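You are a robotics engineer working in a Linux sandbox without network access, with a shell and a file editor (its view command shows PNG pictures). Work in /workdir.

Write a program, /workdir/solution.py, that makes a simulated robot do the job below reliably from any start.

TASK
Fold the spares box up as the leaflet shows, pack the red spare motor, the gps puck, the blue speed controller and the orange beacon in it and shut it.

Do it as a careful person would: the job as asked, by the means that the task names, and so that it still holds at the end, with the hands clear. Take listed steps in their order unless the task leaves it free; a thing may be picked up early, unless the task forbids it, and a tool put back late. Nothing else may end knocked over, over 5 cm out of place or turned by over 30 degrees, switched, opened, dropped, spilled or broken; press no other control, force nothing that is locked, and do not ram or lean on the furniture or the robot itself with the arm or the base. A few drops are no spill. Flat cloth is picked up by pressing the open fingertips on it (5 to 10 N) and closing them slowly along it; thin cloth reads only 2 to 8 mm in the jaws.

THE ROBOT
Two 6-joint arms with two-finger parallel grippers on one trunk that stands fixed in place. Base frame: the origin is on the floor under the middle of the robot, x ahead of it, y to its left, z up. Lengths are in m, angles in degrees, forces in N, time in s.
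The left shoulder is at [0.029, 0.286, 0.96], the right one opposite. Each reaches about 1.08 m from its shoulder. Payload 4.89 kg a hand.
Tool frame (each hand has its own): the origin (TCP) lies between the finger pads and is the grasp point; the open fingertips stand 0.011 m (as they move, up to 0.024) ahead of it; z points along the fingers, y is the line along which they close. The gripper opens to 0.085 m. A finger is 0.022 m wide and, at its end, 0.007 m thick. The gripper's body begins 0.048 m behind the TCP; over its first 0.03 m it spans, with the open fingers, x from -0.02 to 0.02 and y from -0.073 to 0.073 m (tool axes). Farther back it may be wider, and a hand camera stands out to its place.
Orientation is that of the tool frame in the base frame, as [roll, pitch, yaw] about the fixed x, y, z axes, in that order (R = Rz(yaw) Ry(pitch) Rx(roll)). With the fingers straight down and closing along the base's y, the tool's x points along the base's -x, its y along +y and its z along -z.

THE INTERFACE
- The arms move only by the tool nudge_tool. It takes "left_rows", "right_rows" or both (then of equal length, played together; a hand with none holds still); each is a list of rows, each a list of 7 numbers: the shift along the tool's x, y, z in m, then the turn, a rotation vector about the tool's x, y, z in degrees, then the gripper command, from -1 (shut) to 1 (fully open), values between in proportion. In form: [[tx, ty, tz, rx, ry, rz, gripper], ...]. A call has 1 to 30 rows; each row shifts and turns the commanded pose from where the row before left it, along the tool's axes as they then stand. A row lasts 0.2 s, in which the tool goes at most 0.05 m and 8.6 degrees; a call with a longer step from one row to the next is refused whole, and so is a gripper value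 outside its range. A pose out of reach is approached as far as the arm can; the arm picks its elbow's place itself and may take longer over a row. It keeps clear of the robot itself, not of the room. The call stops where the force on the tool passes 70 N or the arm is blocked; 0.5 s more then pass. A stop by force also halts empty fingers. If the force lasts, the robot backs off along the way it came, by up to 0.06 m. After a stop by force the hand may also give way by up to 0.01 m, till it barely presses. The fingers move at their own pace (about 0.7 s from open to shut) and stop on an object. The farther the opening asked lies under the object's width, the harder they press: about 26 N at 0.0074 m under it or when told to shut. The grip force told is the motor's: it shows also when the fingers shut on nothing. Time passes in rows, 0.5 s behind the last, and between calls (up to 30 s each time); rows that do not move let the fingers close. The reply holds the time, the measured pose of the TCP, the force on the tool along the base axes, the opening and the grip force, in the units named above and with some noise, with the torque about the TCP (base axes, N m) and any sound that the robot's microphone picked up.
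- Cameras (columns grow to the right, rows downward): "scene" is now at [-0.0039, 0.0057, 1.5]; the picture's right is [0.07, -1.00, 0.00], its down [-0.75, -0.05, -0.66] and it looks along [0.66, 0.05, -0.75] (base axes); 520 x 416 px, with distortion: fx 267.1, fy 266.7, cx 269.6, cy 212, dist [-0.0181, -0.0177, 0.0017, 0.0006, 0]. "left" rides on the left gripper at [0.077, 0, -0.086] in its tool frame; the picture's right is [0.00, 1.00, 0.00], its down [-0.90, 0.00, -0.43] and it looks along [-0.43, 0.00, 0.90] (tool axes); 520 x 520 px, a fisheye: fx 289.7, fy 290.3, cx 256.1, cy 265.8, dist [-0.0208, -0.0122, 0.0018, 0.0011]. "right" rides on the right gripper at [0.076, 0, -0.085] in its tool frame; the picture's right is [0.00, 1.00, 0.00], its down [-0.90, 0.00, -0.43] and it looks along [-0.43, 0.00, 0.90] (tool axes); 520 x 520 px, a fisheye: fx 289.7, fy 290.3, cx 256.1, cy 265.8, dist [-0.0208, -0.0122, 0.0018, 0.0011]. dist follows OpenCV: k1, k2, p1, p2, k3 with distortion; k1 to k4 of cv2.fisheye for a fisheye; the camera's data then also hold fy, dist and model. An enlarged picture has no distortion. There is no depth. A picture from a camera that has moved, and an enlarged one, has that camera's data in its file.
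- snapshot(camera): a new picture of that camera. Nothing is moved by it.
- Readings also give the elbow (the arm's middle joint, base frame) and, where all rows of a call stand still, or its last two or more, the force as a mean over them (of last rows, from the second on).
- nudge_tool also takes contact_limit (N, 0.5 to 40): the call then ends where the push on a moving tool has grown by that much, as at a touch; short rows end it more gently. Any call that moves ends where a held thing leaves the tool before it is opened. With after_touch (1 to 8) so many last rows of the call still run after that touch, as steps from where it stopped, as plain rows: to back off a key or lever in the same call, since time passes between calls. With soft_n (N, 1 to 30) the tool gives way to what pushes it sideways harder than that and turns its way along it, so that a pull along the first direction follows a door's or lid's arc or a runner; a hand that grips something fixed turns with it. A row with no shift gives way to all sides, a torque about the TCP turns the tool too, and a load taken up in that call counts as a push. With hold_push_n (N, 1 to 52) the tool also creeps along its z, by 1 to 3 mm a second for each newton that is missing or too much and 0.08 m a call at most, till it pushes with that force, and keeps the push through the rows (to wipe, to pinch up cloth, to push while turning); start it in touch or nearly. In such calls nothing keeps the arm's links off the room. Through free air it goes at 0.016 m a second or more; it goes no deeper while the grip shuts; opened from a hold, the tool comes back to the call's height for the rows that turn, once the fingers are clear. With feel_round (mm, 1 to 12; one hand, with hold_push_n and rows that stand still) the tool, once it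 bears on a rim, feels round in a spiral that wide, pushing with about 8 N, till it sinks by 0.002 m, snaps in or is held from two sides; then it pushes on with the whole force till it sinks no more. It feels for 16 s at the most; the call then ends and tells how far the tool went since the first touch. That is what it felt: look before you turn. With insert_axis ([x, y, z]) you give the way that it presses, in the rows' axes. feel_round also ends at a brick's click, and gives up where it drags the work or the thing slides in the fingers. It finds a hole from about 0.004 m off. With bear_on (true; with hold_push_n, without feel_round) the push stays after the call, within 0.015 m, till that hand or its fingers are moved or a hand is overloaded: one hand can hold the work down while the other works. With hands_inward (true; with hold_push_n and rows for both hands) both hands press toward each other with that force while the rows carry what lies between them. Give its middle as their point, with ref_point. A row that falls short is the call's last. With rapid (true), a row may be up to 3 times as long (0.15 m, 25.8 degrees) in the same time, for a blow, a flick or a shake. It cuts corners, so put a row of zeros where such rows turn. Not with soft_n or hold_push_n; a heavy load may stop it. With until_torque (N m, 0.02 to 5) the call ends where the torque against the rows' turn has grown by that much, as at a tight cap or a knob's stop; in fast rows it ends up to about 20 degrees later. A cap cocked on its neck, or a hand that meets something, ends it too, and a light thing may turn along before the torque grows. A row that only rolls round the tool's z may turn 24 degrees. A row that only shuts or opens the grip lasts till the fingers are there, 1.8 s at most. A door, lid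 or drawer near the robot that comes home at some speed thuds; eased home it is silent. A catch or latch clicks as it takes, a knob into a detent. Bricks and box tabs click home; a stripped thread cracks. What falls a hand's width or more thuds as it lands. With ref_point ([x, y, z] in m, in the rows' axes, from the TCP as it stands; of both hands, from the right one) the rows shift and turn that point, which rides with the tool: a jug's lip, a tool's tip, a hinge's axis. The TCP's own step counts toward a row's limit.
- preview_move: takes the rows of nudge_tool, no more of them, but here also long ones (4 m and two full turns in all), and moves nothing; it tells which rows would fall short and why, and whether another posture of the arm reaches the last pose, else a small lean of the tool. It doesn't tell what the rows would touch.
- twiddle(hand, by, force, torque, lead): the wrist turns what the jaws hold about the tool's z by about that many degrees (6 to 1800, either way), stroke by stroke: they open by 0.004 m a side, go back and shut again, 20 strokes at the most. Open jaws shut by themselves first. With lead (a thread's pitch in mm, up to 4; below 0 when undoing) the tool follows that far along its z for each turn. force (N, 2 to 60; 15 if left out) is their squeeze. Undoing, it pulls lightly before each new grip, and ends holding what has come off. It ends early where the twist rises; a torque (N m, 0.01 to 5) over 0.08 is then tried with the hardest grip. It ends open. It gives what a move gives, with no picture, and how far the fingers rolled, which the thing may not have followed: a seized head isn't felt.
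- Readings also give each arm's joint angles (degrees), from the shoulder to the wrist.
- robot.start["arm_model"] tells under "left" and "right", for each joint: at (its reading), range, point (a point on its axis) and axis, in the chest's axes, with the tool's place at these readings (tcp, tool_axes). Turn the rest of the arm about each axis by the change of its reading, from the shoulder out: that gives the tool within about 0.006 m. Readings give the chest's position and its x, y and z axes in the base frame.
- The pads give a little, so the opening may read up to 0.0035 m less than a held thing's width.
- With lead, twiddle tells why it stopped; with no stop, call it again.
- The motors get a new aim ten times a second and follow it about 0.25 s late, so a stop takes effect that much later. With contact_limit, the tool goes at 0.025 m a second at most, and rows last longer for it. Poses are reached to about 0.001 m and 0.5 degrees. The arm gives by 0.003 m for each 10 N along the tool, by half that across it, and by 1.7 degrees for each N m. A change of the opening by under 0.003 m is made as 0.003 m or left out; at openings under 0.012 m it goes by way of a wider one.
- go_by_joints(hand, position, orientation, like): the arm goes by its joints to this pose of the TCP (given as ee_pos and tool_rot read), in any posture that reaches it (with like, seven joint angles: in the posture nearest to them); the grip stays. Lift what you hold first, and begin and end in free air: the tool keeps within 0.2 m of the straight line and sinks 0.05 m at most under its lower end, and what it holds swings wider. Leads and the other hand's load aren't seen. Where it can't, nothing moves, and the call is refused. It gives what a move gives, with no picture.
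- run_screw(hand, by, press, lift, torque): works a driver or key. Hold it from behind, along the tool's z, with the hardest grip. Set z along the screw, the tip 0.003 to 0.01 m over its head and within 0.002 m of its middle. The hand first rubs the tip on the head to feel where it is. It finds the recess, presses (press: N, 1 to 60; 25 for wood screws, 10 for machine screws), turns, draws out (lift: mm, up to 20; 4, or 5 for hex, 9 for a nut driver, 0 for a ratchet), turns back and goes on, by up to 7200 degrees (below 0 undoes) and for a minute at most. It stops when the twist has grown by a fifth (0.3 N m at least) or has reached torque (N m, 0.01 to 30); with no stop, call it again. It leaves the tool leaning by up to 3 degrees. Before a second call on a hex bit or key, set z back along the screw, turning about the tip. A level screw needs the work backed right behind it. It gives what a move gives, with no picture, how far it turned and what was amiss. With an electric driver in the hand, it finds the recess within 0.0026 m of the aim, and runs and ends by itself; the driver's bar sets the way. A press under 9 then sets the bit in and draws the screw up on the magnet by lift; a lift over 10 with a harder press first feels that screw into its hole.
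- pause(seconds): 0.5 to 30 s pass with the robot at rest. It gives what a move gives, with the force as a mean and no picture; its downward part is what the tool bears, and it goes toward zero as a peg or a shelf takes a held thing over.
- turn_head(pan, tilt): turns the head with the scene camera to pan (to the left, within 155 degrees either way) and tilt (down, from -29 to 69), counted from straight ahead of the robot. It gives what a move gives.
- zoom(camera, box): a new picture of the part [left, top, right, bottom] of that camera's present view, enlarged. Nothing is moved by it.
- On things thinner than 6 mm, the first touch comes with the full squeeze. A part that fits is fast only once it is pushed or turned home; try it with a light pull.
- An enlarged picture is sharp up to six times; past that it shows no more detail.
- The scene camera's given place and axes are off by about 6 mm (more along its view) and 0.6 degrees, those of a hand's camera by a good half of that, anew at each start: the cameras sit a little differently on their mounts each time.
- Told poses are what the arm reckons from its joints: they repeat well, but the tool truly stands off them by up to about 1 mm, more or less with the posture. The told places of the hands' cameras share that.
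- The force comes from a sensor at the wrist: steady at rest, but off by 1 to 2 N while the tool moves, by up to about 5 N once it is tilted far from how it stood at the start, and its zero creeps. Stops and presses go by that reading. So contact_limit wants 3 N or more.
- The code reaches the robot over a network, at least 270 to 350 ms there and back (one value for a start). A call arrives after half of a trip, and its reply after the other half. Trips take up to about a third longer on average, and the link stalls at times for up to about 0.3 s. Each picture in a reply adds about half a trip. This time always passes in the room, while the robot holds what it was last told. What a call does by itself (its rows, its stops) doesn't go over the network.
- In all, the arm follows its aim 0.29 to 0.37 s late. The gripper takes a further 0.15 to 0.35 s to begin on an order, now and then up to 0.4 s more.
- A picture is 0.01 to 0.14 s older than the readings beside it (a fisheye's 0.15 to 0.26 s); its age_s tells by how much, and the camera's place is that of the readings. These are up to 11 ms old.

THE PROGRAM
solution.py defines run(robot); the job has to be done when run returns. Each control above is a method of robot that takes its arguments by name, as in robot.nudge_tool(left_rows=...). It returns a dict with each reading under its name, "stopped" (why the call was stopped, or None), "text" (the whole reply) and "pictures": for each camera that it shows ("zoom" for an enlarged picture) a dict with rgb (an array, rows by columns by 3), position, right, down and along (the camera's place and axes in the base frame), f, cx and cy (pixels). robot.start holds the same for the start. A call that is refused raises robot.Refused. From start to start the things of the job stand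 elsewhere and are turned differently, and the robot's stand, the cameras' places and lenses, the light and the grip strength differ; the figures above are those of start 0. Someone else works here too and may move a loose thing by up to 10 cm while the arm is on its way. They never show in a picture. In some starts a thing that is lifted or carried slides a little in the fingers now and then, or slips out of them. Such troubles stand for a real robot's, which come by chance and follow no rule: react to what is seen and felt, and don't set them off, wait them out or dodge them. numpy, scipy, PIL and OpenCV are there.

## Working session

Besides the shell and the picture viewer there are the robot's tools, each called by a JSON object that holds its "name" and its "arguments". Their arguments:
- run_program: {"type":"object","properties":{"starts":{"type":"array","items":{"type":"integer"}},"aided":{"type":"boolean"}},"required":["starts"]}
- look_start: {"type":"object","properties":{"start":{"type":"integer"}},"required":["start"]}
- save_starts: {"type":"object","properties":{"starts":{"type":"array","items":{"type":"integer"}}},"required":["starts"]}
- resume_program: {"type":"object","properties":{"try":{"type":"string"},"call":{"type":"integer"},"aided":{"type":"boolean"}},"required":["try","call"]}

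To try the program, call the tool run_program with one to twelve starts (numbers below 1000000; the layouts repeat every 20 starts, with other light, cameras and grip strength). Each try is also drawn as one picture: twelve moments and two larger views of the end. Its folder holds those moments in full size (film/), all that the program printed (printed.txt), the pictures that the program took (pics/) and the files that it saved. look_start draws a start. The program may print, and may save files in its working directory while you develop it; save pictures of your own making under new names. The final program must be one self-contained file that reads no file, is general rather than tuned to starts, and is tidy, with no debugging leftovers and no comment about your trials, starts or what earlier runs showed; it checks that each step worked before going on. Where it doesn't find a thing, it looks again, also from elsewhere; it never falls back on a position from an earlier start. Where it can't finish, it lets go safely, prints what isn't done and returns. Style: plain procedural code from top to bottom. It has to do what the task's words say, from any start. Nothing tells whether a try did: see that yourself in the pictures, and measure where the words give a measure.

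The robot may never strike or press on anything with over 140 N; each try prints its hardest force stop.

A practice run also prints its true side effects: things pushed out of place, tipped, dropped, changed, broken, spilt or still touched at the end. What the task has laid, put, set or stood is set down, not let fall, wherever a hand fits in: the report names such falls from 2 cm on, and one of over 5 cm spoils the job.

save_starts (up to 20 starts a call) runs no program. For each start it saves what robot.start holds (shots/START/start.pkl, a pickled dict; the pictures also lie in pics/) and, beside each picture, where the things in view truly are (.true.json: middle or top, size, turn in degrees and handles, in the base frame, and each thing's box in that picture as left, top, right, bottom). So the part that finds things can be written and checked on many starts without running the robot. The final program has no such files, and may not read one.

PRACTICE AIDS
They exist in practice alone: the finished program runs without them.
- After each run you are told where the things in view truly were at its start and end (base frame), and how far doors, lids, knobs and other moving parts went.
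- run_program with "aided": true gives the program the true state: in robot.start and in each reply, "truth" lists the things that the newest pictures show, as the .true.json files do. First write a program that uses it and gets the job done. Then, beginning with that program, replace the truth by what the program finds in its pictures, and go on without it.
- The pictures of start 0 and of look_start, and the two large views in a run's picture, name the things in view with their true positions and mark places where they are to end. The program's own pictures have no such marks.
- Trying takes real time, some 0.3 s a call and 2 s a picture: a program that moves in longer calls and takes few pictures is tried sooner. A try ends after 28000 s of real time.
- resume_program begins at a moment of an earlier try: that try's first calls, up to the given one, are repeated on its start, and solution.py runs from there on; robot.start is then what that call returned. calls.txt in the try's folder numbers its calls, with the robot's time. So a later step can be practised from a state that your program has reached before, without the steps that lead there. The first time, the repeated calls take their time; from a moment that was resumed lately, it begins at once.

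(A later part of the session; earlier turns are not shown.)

```bash
cd /workdir; cat src/e_spares.py; cat src/g_main.py
```

```text
# ---------------------------------------------------------------- moving the spares

# A zone is (thing, X from, X to, Y from, Y to, height): a block that is fixed in the thing's frame.
FLAT_BOX = [(BOX, -140, 140, -133, 262, 3), (BOX, -88, 88, -182, 308, 3)]
FINGER_ROOM = [(BOX, -168, 168, -13, 13, 3), (BOX, -157, 157, 198, 224, 3), (BOX, -13, 13, -210, 338, 3)]
OPEN_BOX = [(BOX, -94, -89, -79, 79, 52), (BOX, 89, 94, -79, 79, 52), (BOX, -94, 94, -79, -67, 52),
            (BOX, -94, 94, 70, 130, 52), (BOX, -90, 90, 100, 170, 120), (BOX, -90, 90, 140, 230, 175)]


def zone_of(spare):
    length, width = spare['size']
    return spare, -length / 2, length / 2, -width / 2, width / 2, TALLEST_SPARE


def zones_but(spare):
    return [zone_of(other) for other in SPARES if other is not spare]


def radius(spare):
    length, width = spare['size']
    return length / 2 if length == width else np.hypot(length, width) / 2


def local(thing, points):
    return (np.asarray(points, float)[..., :2] - origin(thing)[:2]) @ axes(thing)[:2, :2]


def gap(points, zones, frame=None):
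    """The level distance from each point to the nearest zone."""
    gaps = [np.full(np.shape(points)[:-1], 999.0)]
    for thing, x0, x1, y0, y1, _ in zones:
        p = local(frame or thing, points)
        gaps.append(np.linalg.norm(p - np.clip(p, (x0, y0), (x1, y1)), axis=-1))
    return np.min(gaps, 0)


def rooms(place, camera, width, tips, zones):
    """How far each part of the upright gripper, with its fingertips that high, stays from the zones."""
    parts = [(82, 0, 30, 107), (-43, 0, 25, 108), (0, 0, 45, 100)]
    for side in (-1, 1):
        parts += [(0, side * (width / 2 + 3), 11, 0), (0, side * (width / 2 + 17), 14, 42), (0, side * 60, 18, 80)]
    return np.array([gap(place + x * unit(camera) + y * unit(camera + 90), [z for z in zones if z[5] > tips + up]) - r
                     for x, y, r, up in parts])


def room_for_gripper(place, camera, width, tips, zones):
    return rooms(place, camera, width, tips, zones).min(0)


def hand_for(*places):
    """The hand that stays farthest from its reach's end and from the other, parked hand; and how far."""
    slack = {hand: min(min(LOW_REACH - np.linalg.norm(place[:2] - SHOULDERS[hand]),
                           np.linalg.norm(place[:2] - PARKING[other]) - 220) for place in places)
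             for hand, other in (HANDS, HANDS[::-1])}
    return max(slack.items(), key=lambda item: item[1])


def best_grasp(spare, hand, zones):
    """The camera's azimuth and the spare's width for the grasp that has most room."""
    length, width = spare['size']
    if length == width:
        grasps = [(camera, width) for camera in range(0, 360, 15)]
    else:
        grasps = [(spare['yaw'] + a, length if a % 180 else width) for a in (0, 90, 180, 270)]

    def merit(grasp):
        camera, across = grasp
        room = rooms(origin(spare)[:2], camera, across + 18, 4, zones)
        off = abs(wrap(camera - EASY_CAMERA[hand]))
        return min(room.min(), 12) + room[room < 0].sum() - 0.03 * off - 20 * (off > 140) - 5 * (across > width)
    return max(grasps, key=merit)


def find_spares(spares):
    """Finds the spares on the table with the head camera; where that fails or has misled, with the hands'."""
    region = TABLE['middle'] + (30, 0), TABLE['half'] + (40, 15)
    stand_aside()
    from_head, from_hands = [table_picture()], []
    for spare in spares:
        found = find_spare(spare, from_head, *region)
        if spare.pop('missed', False) or not found:
            from_hands = from_hands or look_closer()
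            if not find_spare(spare, from_hands, *region) and not found:
                raise Trouble(f'the {spare["name"]} is not to be seen')


def look_closer():
    """Pictures of the far and the near half of the table from both hands."""
    pictures = []
    for x in TABLE['near'] + np.array([360, 160]):
        travel({hand: overhead(hand, on_table(x, TABLE['middle'][1] + 200 * side, 240, 180, SHUT), 260)
                for hand, side in zip(HANDS, (1, -1))}, 260, still=2)
        pictures += [hand_picture(hand) for hand in HANDS]
    return pictures


def above(spare, camera, width, zones):
    """The pose from which a hand looks at a spare and then goes down to it."""
    height = 75
    while room_for_gripper(origin(spare)[:2], camera, width + 20, height - 10, zones) < 0:
        height += 20
    return on_table(spare['x'], spare['y'], height, camera, width + 20)


def look_at(spare, hand, zones, height):
    """Finds a spare anew from close by, coming in at that height; if it doesn't show, from another side too."""
    camera, width = best_grasp(spare, hand, zones)
    for side in (camera, camera - np.copysign(70, wrap(camera - EASY_CAMERA[hand]))):
        travel({**parking(), hand: above(spare, side, width, zones)}, height, still=2)
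        take_stock()
        if find_spare(spare, [hand_picture(hand)], origin(spare), (25, 25)):
            return
    spare['missed'] = True
    raise Trouble(f'the {spare["name"]} is not where it was seen')


def draw_clear(spare, hand, zones):
    """Draws a spare, with the fingertips on its top, away from what leaves no room to grip it."""
    start = origin(spare)[:2]
    way = max(map(unit, range(0, 360, 15)), key=lambda d: gap(start + 10 * d, zones) + gap(start + 30 * d, zones))
    place, R, _ = AIM[hand]
    move({hand: (place + [*(4 * way), 0], R, SHUT)}, still=4)
    touch_down(hand, tip_height(hand) - 10)
    move({hand: (AIM[hand][0] + [*(25 * way), 0], R, SHUT)}, step=5, hold_push_n=3)
    move({hand: shifted(hand, (0, 0, 60))}, step=20)


def pick_up(spare, hand, zones, height):
    """Grips a spare where it lies, coming in at that height; returns the camera's azimuth and the width."""
    look_at(spare, hand, zones, height)
    camera, width = best_grasp(spare, hand, zones)
    over = above(spare, camera, width, zones)
    if np.linalg.norm(twist(AIM[hand], over)) > 30:
        travel({hand: over}, height)
    move({hand: swing(hand, AIM[hand], over)}, angle=8.5)
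    lying = spare['z'] - BOX['z']
    if room_for_gripper(origin(spare)[:2], camera, width + 20, lying + 3, zones) < 2:
        # Not every spare follows the fingertips, so each third time the fingers feel their way down to it.
        spare['cramped'] = spare.get('cramped', 0) + 1
        if spare['cramped'] % 3:
            draw_clear(spare, hand, zones)
            raise Trouble(f'the {spare["name"]} had to be drawn clear')
    place, R, _ = on_table(spare['x'], spare['y'], lying + 3, camera, width)
    if move({hand: (place, R, width + 20)}, step=5, contact_limit=8) and tip_height(hand) > lying + 11:
        raise Trouble(f'the fingers did not get down beside the {spare["name"]}')
    move({hand: shifted(hand, (0, 0, 0), SHUT)}, still=5)
    if not 12 < opening(hand) < width + 6:
        move({hand: shifted(hand, (0, 0, 0), width + 20)}, still=4)
        raise Trouble(f'the grip missed the {spare["name"]}')
    return camera, opening(hand)


def carry(spare, hand, width, cameras, corners, zones):
    """Takes a gripped spare by way of the corners to just over the last one, never higher than need be."""
    route = np.array([origin(spare)[:2], *corners])
    covered = np.append(0, np.cumsum(np.linalg.norm(np.diff(route, axis=0), axis=1)))
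    first, last = (lean_and_roll(hand, upright(camera))[3] for camera in cameras)
    stops = []
    for t in np.linspace(0, 1, int(max(covered[-1] / 20, abs(last - first) / 8)) + 2):
        place = np.array([np.interp(t * covered[-1], covered, values) for values in route.T])
        camera, height = first + (last - first) * t, 0
        while min(room_for_gripper(place, camera, width, height, zones),
                  gap(place, [z for z in zones if z[5] > height]) - radius(spare)) < 5:
            height += 6
        stops.append((*place, height + 20, camera))
    way = [on_table(x, y, max(stop[2] for stop in stops[max(0, k - 1):k + 2]), camera, width)
           for k, (x, y, _, camera) in enumerate(stops)] + [on_table(*route[-1], 21, last, width)]
    spare['astray'] = True
    move({hand: [(place, R, SHUT) for place, R, _ in way]}, step=30, angle=8.5)
    if opening(hand) < 10:
        raise Trouble(f'the {spare["name"]} has slipped from the fingers')
    spare['astray'] = False


def is_holding(hand):
    """Whether shut fingers stay apart; those that have just lost their hold need a moment to close."""
    if AIM[hand][2] > SHUT or opening(hand) < THINNEST_HOLD:
        return False
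    call('pause', seconds=1)
    return opening(hand) >= THINNEST_HOLD


def set_down():
    """If a hand holds something, lowers that till it stands, and lets go."""
    for hand in filter(is_holding, HANDS):
        width = opening(hand)
        try:
            move({hand: shifted(hand, (0, 0, -tip_height(hand) - 3))}, step=3, contact_limit=4)
        except Trouble as trouble:
            print(f'While setting down: {trouble}.')
        move({hand: shifted(hand, (0, 0, 0), min(width + 12, OPEN))}, still=4)
        move({hand: shifted(hand, (0, 0, 60))}, step=20)


def lie_on_the_way(goal, points):
    """The distance from points to what the flat box covers on its way to the goal, and needs there."""
    gaps = [gap(points, FINGER_ROOM, goal)]
    for t in np.linspace(0, 1, 8):
        gaps.append(gap(points, FLAT_BOX, part_way(goal, t)))
    return np.min(gaps, 0)


def part_way(goal, t):
    return dict(BOX, x=BOX['x'] + (goal['x'] - BOX['x']) * t, y=BOX['y'] + (goal['y'] - BOX['y']) * t,
                yaw=BOX['yaw'] + wrap(goal['yaw'] - BOX['yaw']) * t)


def in_the_way(goal):
    return [spare for spare in SPARES if lie_on_the_way(goal, origin(spare)) < radius(spare) + 10]


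def work_place():
    """Where to fold: square to the table, just inside its near edge, with the fewest spares in the way."""
    flip = BOX['flip']
    middles = np.arange(max(TABLE['right'] + 280, -70), min(TABLE['left'] - 280, 70) + 1, 5)
    goals = [dict(BOX, x=max(TABLE['near'] + 158, 505), y=y + 65 * flip, yaw=180.0 if flip > 0 else 0.0)
             for y in (middles if len(middles) else [TABLE['middle'][1]])]
    return min(goals, key=lambda g: 300 * len(in_the_way(g)) + abs(g['y'] - 65 * flip) + 0.2 * abs(g['y'] - BOX['y']))


def put_aside(spare, goal):
    """Moves a spare to the nearest free spot of the table that the box will not need."""
    spots = plan_grid((TABLE['near'] + 175, TABLE['middle'][1]), (135, TABLE['half'][1] - 32), 8, 0)
    spots = spots.reshape(-1, 3)[:, :2]
    room = np.minimum(lie_on_the_way(goal, spots) - 20, gap(spots, zones_but(spare)) - 35) - radius(spare)
    room = np.minimum(room, [5 * hand_for(origin(spare), spot)[1] for spot in spots])
    spot = spots[np.argmax(np.minimum(room, 0) - 0.02 * np.linalg.norm(spots - origin(spare)[:2], axis=1))]
    hand = hand_for(origin(spare), spot)[0]
    zones = zones_but(spare) + [(BOX, -140, 140, -133, 308, box_height())]
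    camera, width = pick_up(spare, hand, zones, box_height() + 150)
    carry(spare, hand, width, (camera, camera), [spot], zones)


def clear_the_way(goal):
    """Puts aside the spares that lie where the box or the fingers have to go."""
    for _ in range(10):
        if not in_the_way(goal):
            return
        try:
            put_aside(in_the_way(goal)[0], goal)
        except Trouble as trouble:
            print(f'While making room: {trouble}.')
        set_down()
        find_spares(SPARES)
    raise Trouble('there is no room to fold')


def is_near(goal, slack=1):
    off = np.abs([*local(goal, origin(BOX)), wrap(BOX['yaw'] - goal['yaw'])])
    return bool(np.all(off < slack * np.array([5, 10, 2])))


def slide_box(goal):
    """Slides the box to the goal with one fingertip on its lid and one on its floor, well clear of the slots."""
    spots = {ROLE['front']: ((0, -20), -90), ROLE['rear']: ((0, 245), 90)}
    for _ in range(8):
        locate([box_picture()])
        if is_near(goal):
            return
        approach({hand: at((*spot, 10), upright(camera)) for hand, (spot, camera) in spots.items()}, 90)
        move({hand: shifted(hand, (0, 0, -9.5)) for hand in spots}, step=4, still=1)
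        # The fingers slip on the card, most of all in turning it, so they go farther than it has to.
        pivot = axes(BOX) @ [0, 65, 0]
        shift = 1.4 * (origin(goal) + axes(goal) @ [0, 65, 0] - origin(BOX) - pivot)
        spin = 1.9 * wrap(goal['yaw'] - BOX['yaw'])
        share = min(1, 130 / (np.linalg.norm(shift) + 3 * abs(spin)))
        middle = origin(BOX) + pivot
        move({hand: [(middle + t * shift + turn([0, 0, t * spin]) @ (AIM[hand][0] - middle),
                      turn([0, 0, t * spin / 2]) @ AIM[hand][1], SHUT) for t in np.linspace(0, share, 5)[1:]]
              for hand in spots}, step=10, hold_push_n=6)
        move({hand: shifted(hand, (0, 0, 70)) for hand in spots}, step=25, still=2)
        take_stock()
        BOX.update(part_way(goal, 0.9 * share))
        search(BOX, box_picture(), origin(BOX), (80, 80), BOX['yaw'] + np.arange(-24, 25, 3), 4)
    locate([box_picture()])
    if not is_near(goal, 2):
        raise Trouble('the box does not slide into place')


def make_room():
    """Clears the table round the box, and slides the box to its work place unless it lies near enough."""
    stand_aside()
    picture = table_picture()
    locate([picture])
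    if 'near' not in TABLE:
        find_table(picture)
    find_spares(SPARES)
    goal = work_place()
    started = BOX['side+'] > 8
    if started and (BOX['floor'] > 8 or is_near(dict(goal, y=BOX['y']), 3) and abs(BOX['y'] - goal['y']) < 60):
        goal = dict(BOX)
    clear_the_way(goal)
    slide_box(goal)


# ---------------------------------------------------------------- packing

SLOTS = {'red spare motor': (38, 35), 'gps puck': (-28, 30),
         'blue speed controller': (38, -24), 'orange beacon': (-28, -28)}


def is_packed(spare):
    """Whether the spare lies on the box's floor, clear of where the lid's wings and flap come down."""
    x, y = local(BOX, surface(spare, 'corners')[0][:, 0]).T
    return np.abs(x).max() < 78 and y.min() > -59 and y.max() < 70


def free_slot(spare, camera, width):
    """The spare's own place in the box, or else the nearest one that has room for it and the fingers."""
    depth = max(spare['size']) if width < np.mean(spare['size']) else min(spare['size'])
    grid = plan_grid((0, 3), (58 - width / 2, 58 - depth / 2), 2, 0).reshape(-1, 3)
    spots = (origin(BOX) + grid @ axes(BOX).T)[:, :2]
    room = np.minimum(room_for_gripper(spots, camera, width + 12, 3, zones_but(spare)),
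                      gap(spots, zones_but(spare)) - radius(spare))
    return spots[np.argmax(20 * np.minimum(room, 2) - np.linalg.norm(grid[:, :2] - SLOTS[spare['name']], axis=1))]


def round_the_lid(spare):
    """The corners of a way to the tray that leads past the lid, where it can on the side away from the table's edge."""
    x, y = local(BOX, origin(spare))
    side, lane = 1 if x > 0 and y < 265 else -1, 130
    corners = [(side * lane, max(y - max(side * x - lane, 0), 45), 0), (side * lane, 45, 0)] if y > 90 else []
    return [(origin(BOX) + axes(BOX) @ corner)[:2] for corner in corners]


def pack(spare):
    hand, zones = hand_for(origin(spare))[0], OPEN_BOX + zones_but(spare)
    camera, width = pick_up(spare, hand, zones, 230)
    over_box = BOX['yaw'] + 90
    over_box += 180 * (abs(wrap(over_box - (90 if hand == 'left' else -90))) > 90)
    carry(spare, hand, width, (camera, over_box), round_the_lid(spare) + [free_slot(spare, over_box, width)], zones)


def look_into_box():
    """Finds every spare, in the box or on the table."""
    from_front = survey(['back'])[1]
    outside = []
    for spare in SPARES:
        spare['z'] = BOX['z'] + BOX['height']
        if not find_spare(spare, [from_front], origin(BOX), (90, 75)):
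            spare['z'] = BOX['z']
            outside.append(spare)
    if outside:
        find_spares(outside)


# ---------------------------------------------------------------- the job

def insist(what, limits, action, *arguments):
    """Does a step, again if need be, till the named panels are seen to stand between their limits."""
    for attempt in range(4):
        try:
            if attempt and BOX['back'] < 8:
                make_room()
            action(*arguments)
        except Trouble as trouble:
            print(f'While trying to {what}: {trouble}.')
        try:
            survey(list(limits))
            if all(low <= BOX[name] <= high for name, (low, high) in limits.items()):
                return
        except Trouble as trouble:
            print(f'While checking: {trouble}.')
        print(f'It did not work to {what}.')
    raise Trouble(f'could not {what}')


def get_ready():
    for _ in range(4):
        try:
            find_box()
            feel_table()
            calibrate()
            make_room()
            calibrate()
            return
        except Trouble as trouble:
            print(f'While laying the box ready: {trouble}.')
    raise Trouble('could not lay the box ready')


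def fold_tray():
    for sx, a in SIDES.items():
        limits = {'side' + a: (76, 100), 'front ear' + a: (-30, 30), 'back ear' + a: (-30, 30)}
        insist('fold a side up', limits, fold_side, sx)
    for sy, ear in EARS.items():
        limits = {'side+': (60, 100), 'side-': (60, 100), ear + '+': (70, 120), ear + '-': (70, 120)}
        insist(f'turn the {ear}s in', limits, fold_ears, sy)
    insist('fold the front wall', {'front': (40, 100), 'top': (25, 100)}, fold_front)
    for _ in range(3):
        insist('tuck the inner wall in', {'front': (80, 100)}, tuck_inner_wall)
        insist('press the tabs home', {'front': (80, 100)}, press_tabs)
        if tabs_are_home():
            return
    print('The front wall stands, but its tabs were not heard to click home.')


def fold_lid():
    tilted = {'floor': (25, 60)}
    insist('crease the back wall', tilted, fold_back)
    for sx in (-1, 1):
        insist('fold a wing up', {**tilted, 'wing' + SIDES[sx]: (91, 130)}, fold_wing, sx)
    insist("fold the lid's flap", {**tilted, 'flap': (42, 72)}, fold_lid_flap)
    insist('set the tray down', {'floor': (-4, 4), 'back': (25, 60)}, lower_tray)


def pack_spares():
    """Packs what lies outside; a spare that slipped from the fingers into the box is set down there anew."""
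    for attempt in range(20):
        try:
            look_into_box()
            waiting = [spare for spare in SPARES if not is_packed(spare) or spare.get('astray') and attempt < 12]
            if not waiting:
                return
            pack(waiting[0])
        except Trouble as trouble:
            print(f'While packing: {trouble}.')
        set_down()
    raise Trouble('could not pack all spares')


def shut_box():
    insist('shut the lid', {'back': (82, 98), 'lid': (88, 100)}, shut_lid)


def run(robot):
    LINK.update(robot=robot, reply=robot.start)
    AIM.update({hand: (*measured(hand), min(opening(hand), OPEN)) for hand in HANDS})
    stages = [('lay the box ready', get_ready), ('fold the tray', fold_tray), ('fold the lid', fold_lid),
              ('pack the spares', pack_spares), ('shut the box', shut_box)]
    try:
        while stages:
            stages[0][1]()
            stages.pop(0)
    except Trouble as trouble:
        print(f'Stopped: {trouble}. Not done: {", ".join(name for name, _ in stages)}.')
    try:
        set_down()
        stand_aside()
    except Trouble as trouble:
        print(f'While drawing back: {trouble}.')
```

```bash
cd /workdir; cat src/a_head.py; cat src/c_motion.py; cat dev/wrap.py
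```

```text
"""Fold the spares box as its leaflet shows, pack the four spares in it and shut it.

Lengths are in mm and angles in degrees, except where they go to or come from the robot.
The box frame has its origin on the table under the middle of the box's floor, Y toward the
lid, X toward the robot and Z up. It is a mirror image when the lid lies to the left.
"""
import cv2
import numpy as np
from scipy.spatial.transform import Rotation

HANDS = ('left', 'right')
SHUT, OPEN = 0.0, 85.0
SHOULDERS = {'left': (60, 420), 'right': (60, -420)}    # where each arm's upright first axis stands
LOW_REACH, HIGH_REACH = 885, 845                        # from there, at the table and well above it
PARKING = {'left': (450, 400), 'right': (450, -400)}
EASY_CAMERA = {'left': 165, 'right': -165}              # a hand camera's azimuth with the wrist near mid-range


class Trouble(Exception):
    """A step did not work out."""


def unit(degrees):
    return np.array([np.cos(np.radians(degrees)), np.sin(np.radians(degrees))])


def turn(vector):
    """Rotation matrix of a rotation vector in degrees."""
    return cv2.Rodrigues(np.radians(np.array(vector, float)))[0]


def wrap(degrees, period=360):
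    return (degrees + period / 2) % period - period / 2


# ---------------------------------------------------------------- the shapes of the things

def mirrored(half):
    return half + [(-x, y) for x, y in reversed(half)]


def panel(parent, crease, away, outline):
    """A flat part that turns about a crease; its rim is sampled for matching with pictures."""
    corners = np.array(outline, float)
    rim, along = [], []
    for a, b in zip(corners, np.roll(corners, -1, 0)):
        length = np.linalg.norm(b - a)
        n = max(1, round(length / 5))
        rim += [a + (b - a) * (k + 0.5) / n for k in range(n)]
        along += [(b - a) / length] * n
    return {'parent': parent, 'crease': np.array([*crease, 1.5]), 'axis': np.array([away[1], -away[0], 0]),
            'corners': corners, 'rim': np.array(rim), 'along': np.array(along)}


def blank_panels():
    """The cut of the box. Names ending in + lie toward the robot, those in - away from it."""
    tab = [(32, -178.2), (35, -181.2), (65, -181.2), (68, -178.2)]
    parts = {
        'floor': panel(None, (0, 76.6), (0, -1), mirrored([(91.5, -76.6), (91.5, 76.6)])),
        'front': panel('floor', (0, -76.6), (0, -1), mirrored([(91.5, -125.6), (91.5, -76.6)])),
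        'top': panel('front', (0, -125.6), (0, -1), mirrored([(88, -132.5), (88, -125.6)])),
        'inner': panel('top', (0, -132.5), (0, -1), mirrored(tab + [(85, -178.2), (88, -132.5)])),
        'back': panel(None, (0, 76.6), (0, 1), mirrored([(89, 76.6), (89, 125.6)])),
        'lid': panel('back', (0, 125.6), (0, 1), mirrored([(87, 125.6), (87, 268.7)])),
        'flap': panel('lid', (0, 268.7), (0, 1), mirrored([(81, 268.7), (70, 308)]))}
    wing = [(87, 132), (101, 137.8), (113, 151), (122, 166), (127, 178), (127, 245), (87, 261)]
    for sx, a in ((1, '+'), (-1, '-')):
        side = [(91.5, -73.2), (139.5, -73.2), (139.5, 73.2), (91.5, 73.2)]
        parts['side' + a] = panel('floor', (91.5 * sx, 0), (sx, 0), [(sx * x, y) for x, y in side])
        parts['wing' + a] = panel('lid', (87 * sx, 0), (sx, 0), [(sx * x, y) for x, y in wing])
        for sy, b, end in ((-1, 'front ear', 132), (1, 'back ear', 129.2)):
            ear = [(94.7, 73.2), (137.6, 73.2), (137.6, end - 19.3), (127.6, end), (94.7, end)]
            parts[b + a] = panel('side' + a, (0, 73.2 * sy), (0, sy), [(sx * x, sy * y) for x, y in ear])
    return parts


def block(length, width):
    return {'body': panel(None, (0, 0), (1, 0), mirrored([(length / 2, -width / 2), (length / 2, width / 2)]))}


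def disc(diameter):
    return {'body': panel(None, (0, 0), (1, 0), [diameter / 2 * unit(a) for a in range(0, 360, 15)])}


# A thing holds its shape and all that is known of its place: x, y, z, yaw and its panels' angles.
BOX = {'name': 'spares box', 'panels': blank_panels(), 'height': 3, 'colour': 'card', 'z': 740.0, 'flip': 1}
BOX.update({name: 0.0 for name in BOX['panels']})
SPARES = [
    {'name': 'red spare motor', 'panels': disc(28), 'height': 16, 'size': (28, 28), 'colour': 'red'},
    {'name': 'gps puck', 'panels': disc(48), 'height': 15, 'size': (48, 48), 'colour': 'white'},
    {'name': 'blue speed controller', 'panels': block(52, 28), 'height': 15, 'size': (52, 28), 'colour': 'blue'},
    {'name': 'orange beacon', 'panels': block(44, 30), 'height': 18, 'size': (44, 30), 'colour': 'orange'}]
TALLEST_SPARE = 22
THINNEST_HOLD = 2       # a motor that slides down in the fingers may stay caught by its shaft
TABLE = {}


def axes(thing):
    return turn([0, 0, thing['yaw']]) * [thing.get('flip', 1), 1, 1]


def origin(thing):
    return np.array([thing['x'], thing['y'], thing['z']])


def frames(thing):
    """For each panel the rotation and shift that take its flat outline to the base frame."""
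    placed = {None: (axes(thing), origin(thing))}
    for name, part in thing['panels'].items():
        R, p = placed[part['parent']]
        fold = turn(thing.get(name, 0) * part['axis'])
        placed[name] = (R @ fold, p + R @ (part['crease'] - fold @ part['crease']))
    return placed


def surface(thing, key, slide=0):
    """Each panel's corners or rim points in the base frame, on its lower and on its upper face."""
    placed, out = frames(thing), []
    for name, part in thing['panels'].items():
        R, p = placed[name]
        flat = part[key] + slide * part['along'] if slide else part[key]
        lower = flat @ R[:, :2].T + p
        out.append(np.stack([lower, lower + thing['height'] * R[:, 2]], 1))
    return out


# ---------------------------------------------------------------- moving the hands

# A pose is (place of the TCP, rotation of the tool, opening). AIM holds each hand's commanded pose.
LINK = {'robot': None, 'reply': None, 'heard': ''}
AIM = {}


def call(control, **arguments):
    robot = LINK['robot']
    try:
        reply = getattr(robot, control)(**arguments)
    except robot.Refused as refusal:
        raise Trouble(f'{control} was refused: {refusal}')
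    if 'left_ee_pos' in reply:
        LINK['reply'] = reply
    LINK['heard'] += ''.join(line for line in reply['text'].splitlines() if line.startswith('heard'))
    return reply


def measured(hand):
    reply = LINK['reply']
    return (1000 * np.array(reply[hand + '_ee_pos'], float),
            Rotation.from_euler('xyz', reply[hand + '_tool_rot'], degrees=True).as_matrix())


def opening(hand):
    return 1000 * LINK['reply'][hand + '_gripper_width']


def force(hand):
    """The force on a hand, in the box's axes."""
    reply = LINK['reply']
    return np.array(reply.get(hand + '_mean force', reply[hand + '_contact_force']), float) @ axes(BOX)


def finger_length(width):
    """How far the fingertips stand ahead of the TCP at that opening."""
    return np.sqrt(57.1 ** 2 - (width / 2 - 5.5) ** 2) - 33


def upright(camera):
    """Fingers straight down, with the camera toward that azimuth."""
    c, s = unit(camera)
    return np.array([[c, s, 0], [s, -c, 0], [0, 0, -1.0]])


def leaning(toward, tilt, camera):
    """Like upright, with the gripper's body leaning toward an azimuth."""
    return turn([*(tilt * unit(toward + 90)), 0]) @ upright(camera)


def on_table(x, y, height, camera, width):
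    """The upright pose whose fingertips are that high over a place of the table."""
    return np.array([x, y, BOX['z'] + height + finger_length(width)]), upright(camera), width


def at(point, R, spot=(0, 0, 0), width=SHUT):
    """The pose that puts a spot of the fingertips (tool axes, from their middle) on a box-frame point."""
    tcp = np.array(point, float) - R @ (np.array(spot, float) + [0, 0, finger_length(width)])
    return origin(BOX) + axes(BOX) @ tcp, axes(BOX) @ R * [1, BOX['flip'], 1], width


def shifted(hand, by, width=None):
    place, R, now = AIM[hand]
    return place + axes(BOX) @ np.array(by, float), R, now if width is None else width


def tip_height(hand):
    place, R = measured(hand)
    return place[2] + R[2, 2] * finger_length(AIM[hand][2]) - BOX['z']


def between(a, b, t):
    return a[0] + (b[0] - a[0]) * t, a[1] @ turn(t * twist(a, b)), b[2]


def twist(a, b):
    return Rotation.from_matrix(a[1].T @ b[1]).as_rotvec(degrees=True)


def distance(a, b):
    return np.linalg.norm(b[0] - a[0]) + 5 * np.linalg.norm(twist(a, b))


def rows(start, path):
    return [[*(a[1].T @ (b[0] - a[0]) / 1000).tolist(), *twist(a, b).tolist(), float(2 * b[2] / OPEN - 1)]
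            for a, b in zip([start] + path, path)]


def nearest_on(path, place):
    poses = [between(a, b, np.clip((place - a[0]) @ (b[0] - a[0]) / max(np.sum((b[0] - a[0]) ** 2), 1e-9), 0, 1))
             for a, b in zip(path, path[1:])]
    return min(poses, key=lambda pose: np.linalg.norm(pose[0] - place))


def move(ways, step=40.0, angle=8.0, still=0, **options):
    """Moves hands together, each to a pose or through a list of poses. True if a touch ended it."""
    ways = {hand: [way] if isinstance(way, tuple) else way for hand, way in ways.items()}
    paths, last = {hand: [] for hand in ways}, {hand: AIM[hand] for hand in ways}
    for k in range(max(map(len, ways.values()))):
        goals = {hand: way[min(k, len(way) - 1)] for hand, way in ways.items()}
        n = max(1, int(np.ceil(max(max(np.linalg.norm(goals[h][0] - last[h][0]) / step,
                                       np.linalg.norm(twist(last[h], goals[h])) / angle) for h in ways) - 1e-6)))
        for hand in ways:
            paths[hand] += [between(last[hand], goals[hand], i / n) for i in range(1, n + 1)]
        last = goals
    paths = {hand: path + path[-1:] * still for hand, path in paths.items()}
    for first in range(0, len(next(iter(paths.values()))), 30):
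        parts = {hand: path[first:first + 30] for hand, path in paths.items()}
        reply = call('nudge_tool', **{hand + '_rows': rows(AIM[hand], parts[hand]) for hand in ways}, **options)
        if reply['stopped'] and 'as was asked' in reply['stopped']:
            for hand in ways:
                AIM[hand] = nearest_on([AIM[hand]] + parts[hand], measured(hand)[0])
            return True
        stop = reply['stopped'] or ('a pose was out of reach' if 'out of reach' in reply['text'] else '')
        if not stop:
            AIM.update({hand: parts[hand][-1] for hand in ways})
            continue
        take_stock()
        # Open fingers that spring back from a press look to the robot as if they had lost something.
        if 'left the tool' in stop and any(f'({h} hand)' in stop and AIM[h][2] > SHUT for h in HANDS):
            done = first + np.argmin(sum(np.array([distance(p, AIM[h]) for p in parts[h]]) for h in ways))
            return move({hand: paths[hand][done:] for hand in ways}, step, angle, **options)
        raise Trouble(stop.split(';')[0])
    return False


def rest(hand, rows_long=3):
    move({hand: AIM[hand]}, still=rows_long - 1)


def lean_and_roll(hand, R):
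    """Splits an orientation into its lean and its camera's azimuth, counted within the wrist's range."""
    axis = np.cross([0, 0, -1], R[:, 2])
    lean = axis * np.degrees(np.arctan2(np.linalg.norm(axis), -R[2, 2])) / max(np.linalg.norm(axis), 1e-9)
    x = turn(-lean) @ R[:, 0]
    middle = 155 if hand == 'left' else -155
    return np.array([*lean, middle + wrap(np.degrees(np.arctan2(x[1], x[0])) - middle)])


def swing(hand, a, b):
    """The way from one pose to another that keeps the wrist off its limit."""
    start, end = lean_and_roll(hand, a[1]), lean_and_roll(hand, b[1])
    n = int(max(np.linalg.norm(b[0] - a[0]) / 48, np.linalg.norm(end - start) / 8.3)) + 1
    way = []
    for t in np.arange(1, n + 1) / n:
        v = start + (end - start) * t
        way.append((a[0] + (b[0] - a[0]) * t, turn(v[:3]) @ upright(v[3]), b[2]))
    return way


def raised(pose, height):
    return np.array([*pose[0][:2], max(pose[0][2], BOX['z'] + height)]), pose[1], pose[2]


def overhead(hand, pose, height):
    """The pose raised to that height, and drawn in if the arm would not reach it up there."""
    place, R, width = raised(pose, height)
    out = np.append(place[:2] - SHOULDERS[hand], 0)
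    return place - out * max(0, 1 - HIGH_REACH / np.linalg.norm(out)), R, width


def travel(goals, height, still=0):
    """Takes hands up to that height of the TCP, across, and down to their goals."""
    ups = {hand: overhead(hand, AIM[hand], height) for hand in goals}
    across = {hand: swing(hand, ups[hand], overhead(hand, goal, height)) for hand, goal in goals.items()}
    n = max(map(len, across.values()))
    move({hand: [ups[hand]] + way + way[-1:] * (n - len(way)) + [goals[hand]] for hand, way in across.items()},
         step=49, angle=8.5, still=still)


def take_stock():
    """Forgets what presses and stops have done to the commanded poses."""
    for hand in HANDS:
        AIM[hand] = (*measured(hand), AIM[hand][2])


def parking():
    return {hand: on_table(*PARKING[hand], 240, 180, SHUT) for hand in HANDS}


def stand_aside():
    travel(parking(), 260)
    take_stock()


def low_edge(R):
    """The lowest spot of leaning fingertips."""
    return -11 * np.sign(round(R[2, 0], 3)), 0, 0


def hold_down(hand, newtons):
    """Lowers a hand that hovers just over the card, and leaves it bearing on it."""
    if not move({hand: shifted(hand, (0, 0, -17))}, step=2, contact_limit=4):
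        raise Trouble('the holding hand met nothing')
    fingers = AIM[hand][1][:, 2] @ axes(BOX)
    push = np.array([0, 0, -0.8 * newtons])
    move({hand: shifted(hand, 0.2 * push + 0.23 * (push @ fingers) * fingers)}, step=4)
    move({hand: AIM[hand]}, still=3, hold_push_n=newtons, bear_on=True, insert_axis=(-AIM[hand][1][2]).tolist())


def touch_down(hand, depth):
    """Lowers a hand till it touches, by that much at most; returns the fingertips' height."""
    if not move({hand: shifted(hand, (0, 0, -depth))}, step=2, contact_limit=3):
        raise Trouble('the fingers met nothing below them')
    return tip_height(hand)


def push_until(hand, direction, newtons, zero):
    """Shifts a hand that way till it pushes so hard; returns how far it went."""
    total = 0
    for _ in range(6):
        missing = newtons + (force(hand) - zero) @ direction
        if abs(missing) < 2:
            return total
        shift = np.clip(missing / 3.3, -3, 3)
        move({hand: shifted(hand, shift * np.array(direction))}, still=3)
        total += shift
    raise Trouble('the card did not stand against the finger')




# ======== development only ========
import sys as _sys, pickle as _pickle, traceback as _tb, os as _os, copy as _copy
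_LOG=open('log.txt','a'); _N=[0]; _TRUTH={}
def _log(s): _LOG.write('[%d %.0f] %s\n'%(_N[0],LINK['reply']['t'],s)); _LOG.flush()
_print=print
def print(*a): _print('[%d]'%_N[0],str(a[0])[:150]); _log('PRINT '+str(a[0]))
def _who(k=2):
    f=_sys._getframe(k); out=[]
    while f and len(out)<2:
        if not f.f_code.co_name.startswith(('_','<')): out.append('%s:%d'%(f.f_code.co_name,f.f_lineno))
        f=f.f_back
    return '<'.join(out)
_call=call
def _save():
    try: _pickle.dump(dict(BOX={k:v for k,v in BOX.items() if k!='panels'},SPARES=[{k:v for k,v in s.items() if k!='panels'} for s in SPARES],TABLE=TABLE,MOUNTS=MOUNTS,ROLE=ROLE,AIM=AIM,truth=_TRUTH.get('now'),who=_who(3)),open('st_%03d.pkl'%_N[0],'wb'))
    except Exception as e: _log('save %r'%e)
def call(control,**a):
    _N[0]+=1
    r=_call(control,**a)
    if control in ('zoom','snapshot'):
        T=r.get('truth') or []
        if isinstance(T,dict): T=T.get('things',[])
        if _TRUTH.get('n')!=_N[0]-1: _TRUTH['now']={}
        _TRUTH['n']=_N[0]; _TRUTH['now'].update({t['name'].replace('spares box ',''):t for t in T}); _save()
    for l in r['text'].splitlines():
        if l.startswith('heard'): _log(l+' in '+_who())
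    return r
_f=lambda v:','.join('%.1f'%x for x in v)
_move=move
def move(ways,*a,**k):
    res='?'
    try:
        res=_move(ways,*a,**k); return res
    except Trouble as e:
        res='TROUBLE '+str(e)[:200]+' '+' '.join(l for l in LINK['reply']['text'].splitlines() if 'out of reach' in l)[:250]; raise
    finally:
        if 'x' in BOX:
            s=_who()
            for h in HANDS:
                p,R=measured(h); tip=(p+R[:,2]*finger_length(AIM[h][2])-origin(BOX))@axes(BOX)
                if h in ways: s+=' |%s %s e %s F %s w%.0f'%(h[0],_f(tip),_f((p-AIM[h][0])@axes(BOX)),_f(force(h)),opening(h))
                elif np.linalg.norm(force(h))>4: s+=' |%s F %s'%(h[0],_f(force(h)))
            _log(s+(' '+str(res) if res else ''))
def _names():
    near,far=('right','left') if BOX['flip']>0 else ('left','right')
    M={'front':'front wall','top':'wall top','inner':'inner wall','back':'back wall','lid':'lid','flap':'lid flap'}
    for a,w in (('+',near),('-',far)): M.update({'side'+a:w+' side','wing'+a:w+' lid wing','front ear'+a:w+' front ear','back ear'+a:w+' back ear'})
    return M
def _compare(tag):
    T=_TRUTH.get('now') or {}; s='%s at %.0f,%.0f,%.1f z%.1f'%(tag,BOX['x'],BOX['y'],wrap(BOX['yaw']),BOX['z']); M=_names(); P=frames(BOX); D=[]; Q=[]
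    tilt=T.get('spares box',{}).get('tilt',0)
    for n,t in M.items():
        tr=T.get(t,{}).get('now')
        if tr is not None and n=='back': tr-=tilt
        if BOX[n] or (tr and abs(tr)>2): s+=' %s %.0f/%s'%(n.replace(' ear','E'),BOX[n],'?' if tr is None else '%.0f'%tr)
        if t in T and n in ('front','back','side+','side-','lid','flap'):
            part=BOX['panels'][n]; R,p=P[part['parent']]; q=R@part['crease']+p; D.append((q-1000*np.array(T[t]['pivot']))@axes(BOX)); Q.append((q-origin(BOX))@axes(BOX))
    if BOX['floor'] or tilt: s+=' tilt %.0f/%d'%(BOX['floor'],tilt)
    if D: s+=' ERR %s max %.1f'%(_f(np.mean(D,0)[:2]),np.abs(np.array(D)[:,:2]).max())
    _log(s)
def _after(name,fn):
    g=globals()[name]
    def _w(*a,**k):
        r=g(*a,**k); fn(r,*a,**k); return r
    globals()[name]=_w
_after('survey',lambda r,names,*a:_compare('SURVEY %s q0'%(names,)))
_after('calibrate',lambda r:(_compare('CALIB'),_log(' '.join('%s %s'%(n,_f(m)) for n,m in MOUNTS.items()))))
_after('locate',lambda r,p:_compare('locate') if len(p)==1 else None)
_after('find_table',lambda r,p:_log('TABLE %s'%TABLE))
_after('work_place',lambda r:_log('GOAL %.0f %.0f %s'%(r['x'],r['y'],[s['colour'] for s in in_the_way(r)])))
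def _sp(r,s,p,*a):
    t=(_TRUTH.get('now') or {}).get(s['name'])
    _log('SPARE %s %s %s'%(s['colour'],p[0]['camera']+str(len(p)),r)+(' at %.0f,%.0f'%(s['x'],s['y']) if r else '')+(' err %s'%_f([s['x']-1000*t['centre'][0],s['y']-1000*t['centre'][1],wrap(s['yaw']-t['yaw'],180)*(s['size'][0]!=s['size'][1])]) if t and r else '')+(' true %s tilt %s'%(t['centre'],t.get('tilt')) if t else ''))
_after('find_spare',_sp)
_run=run
def run(robot):
    try: _run(robot)
    except Exception: _log(_tb.format_exc()); _print(_tb.format_exc()[-200:])
    _print('end t',LINK['reply']['t'])
```

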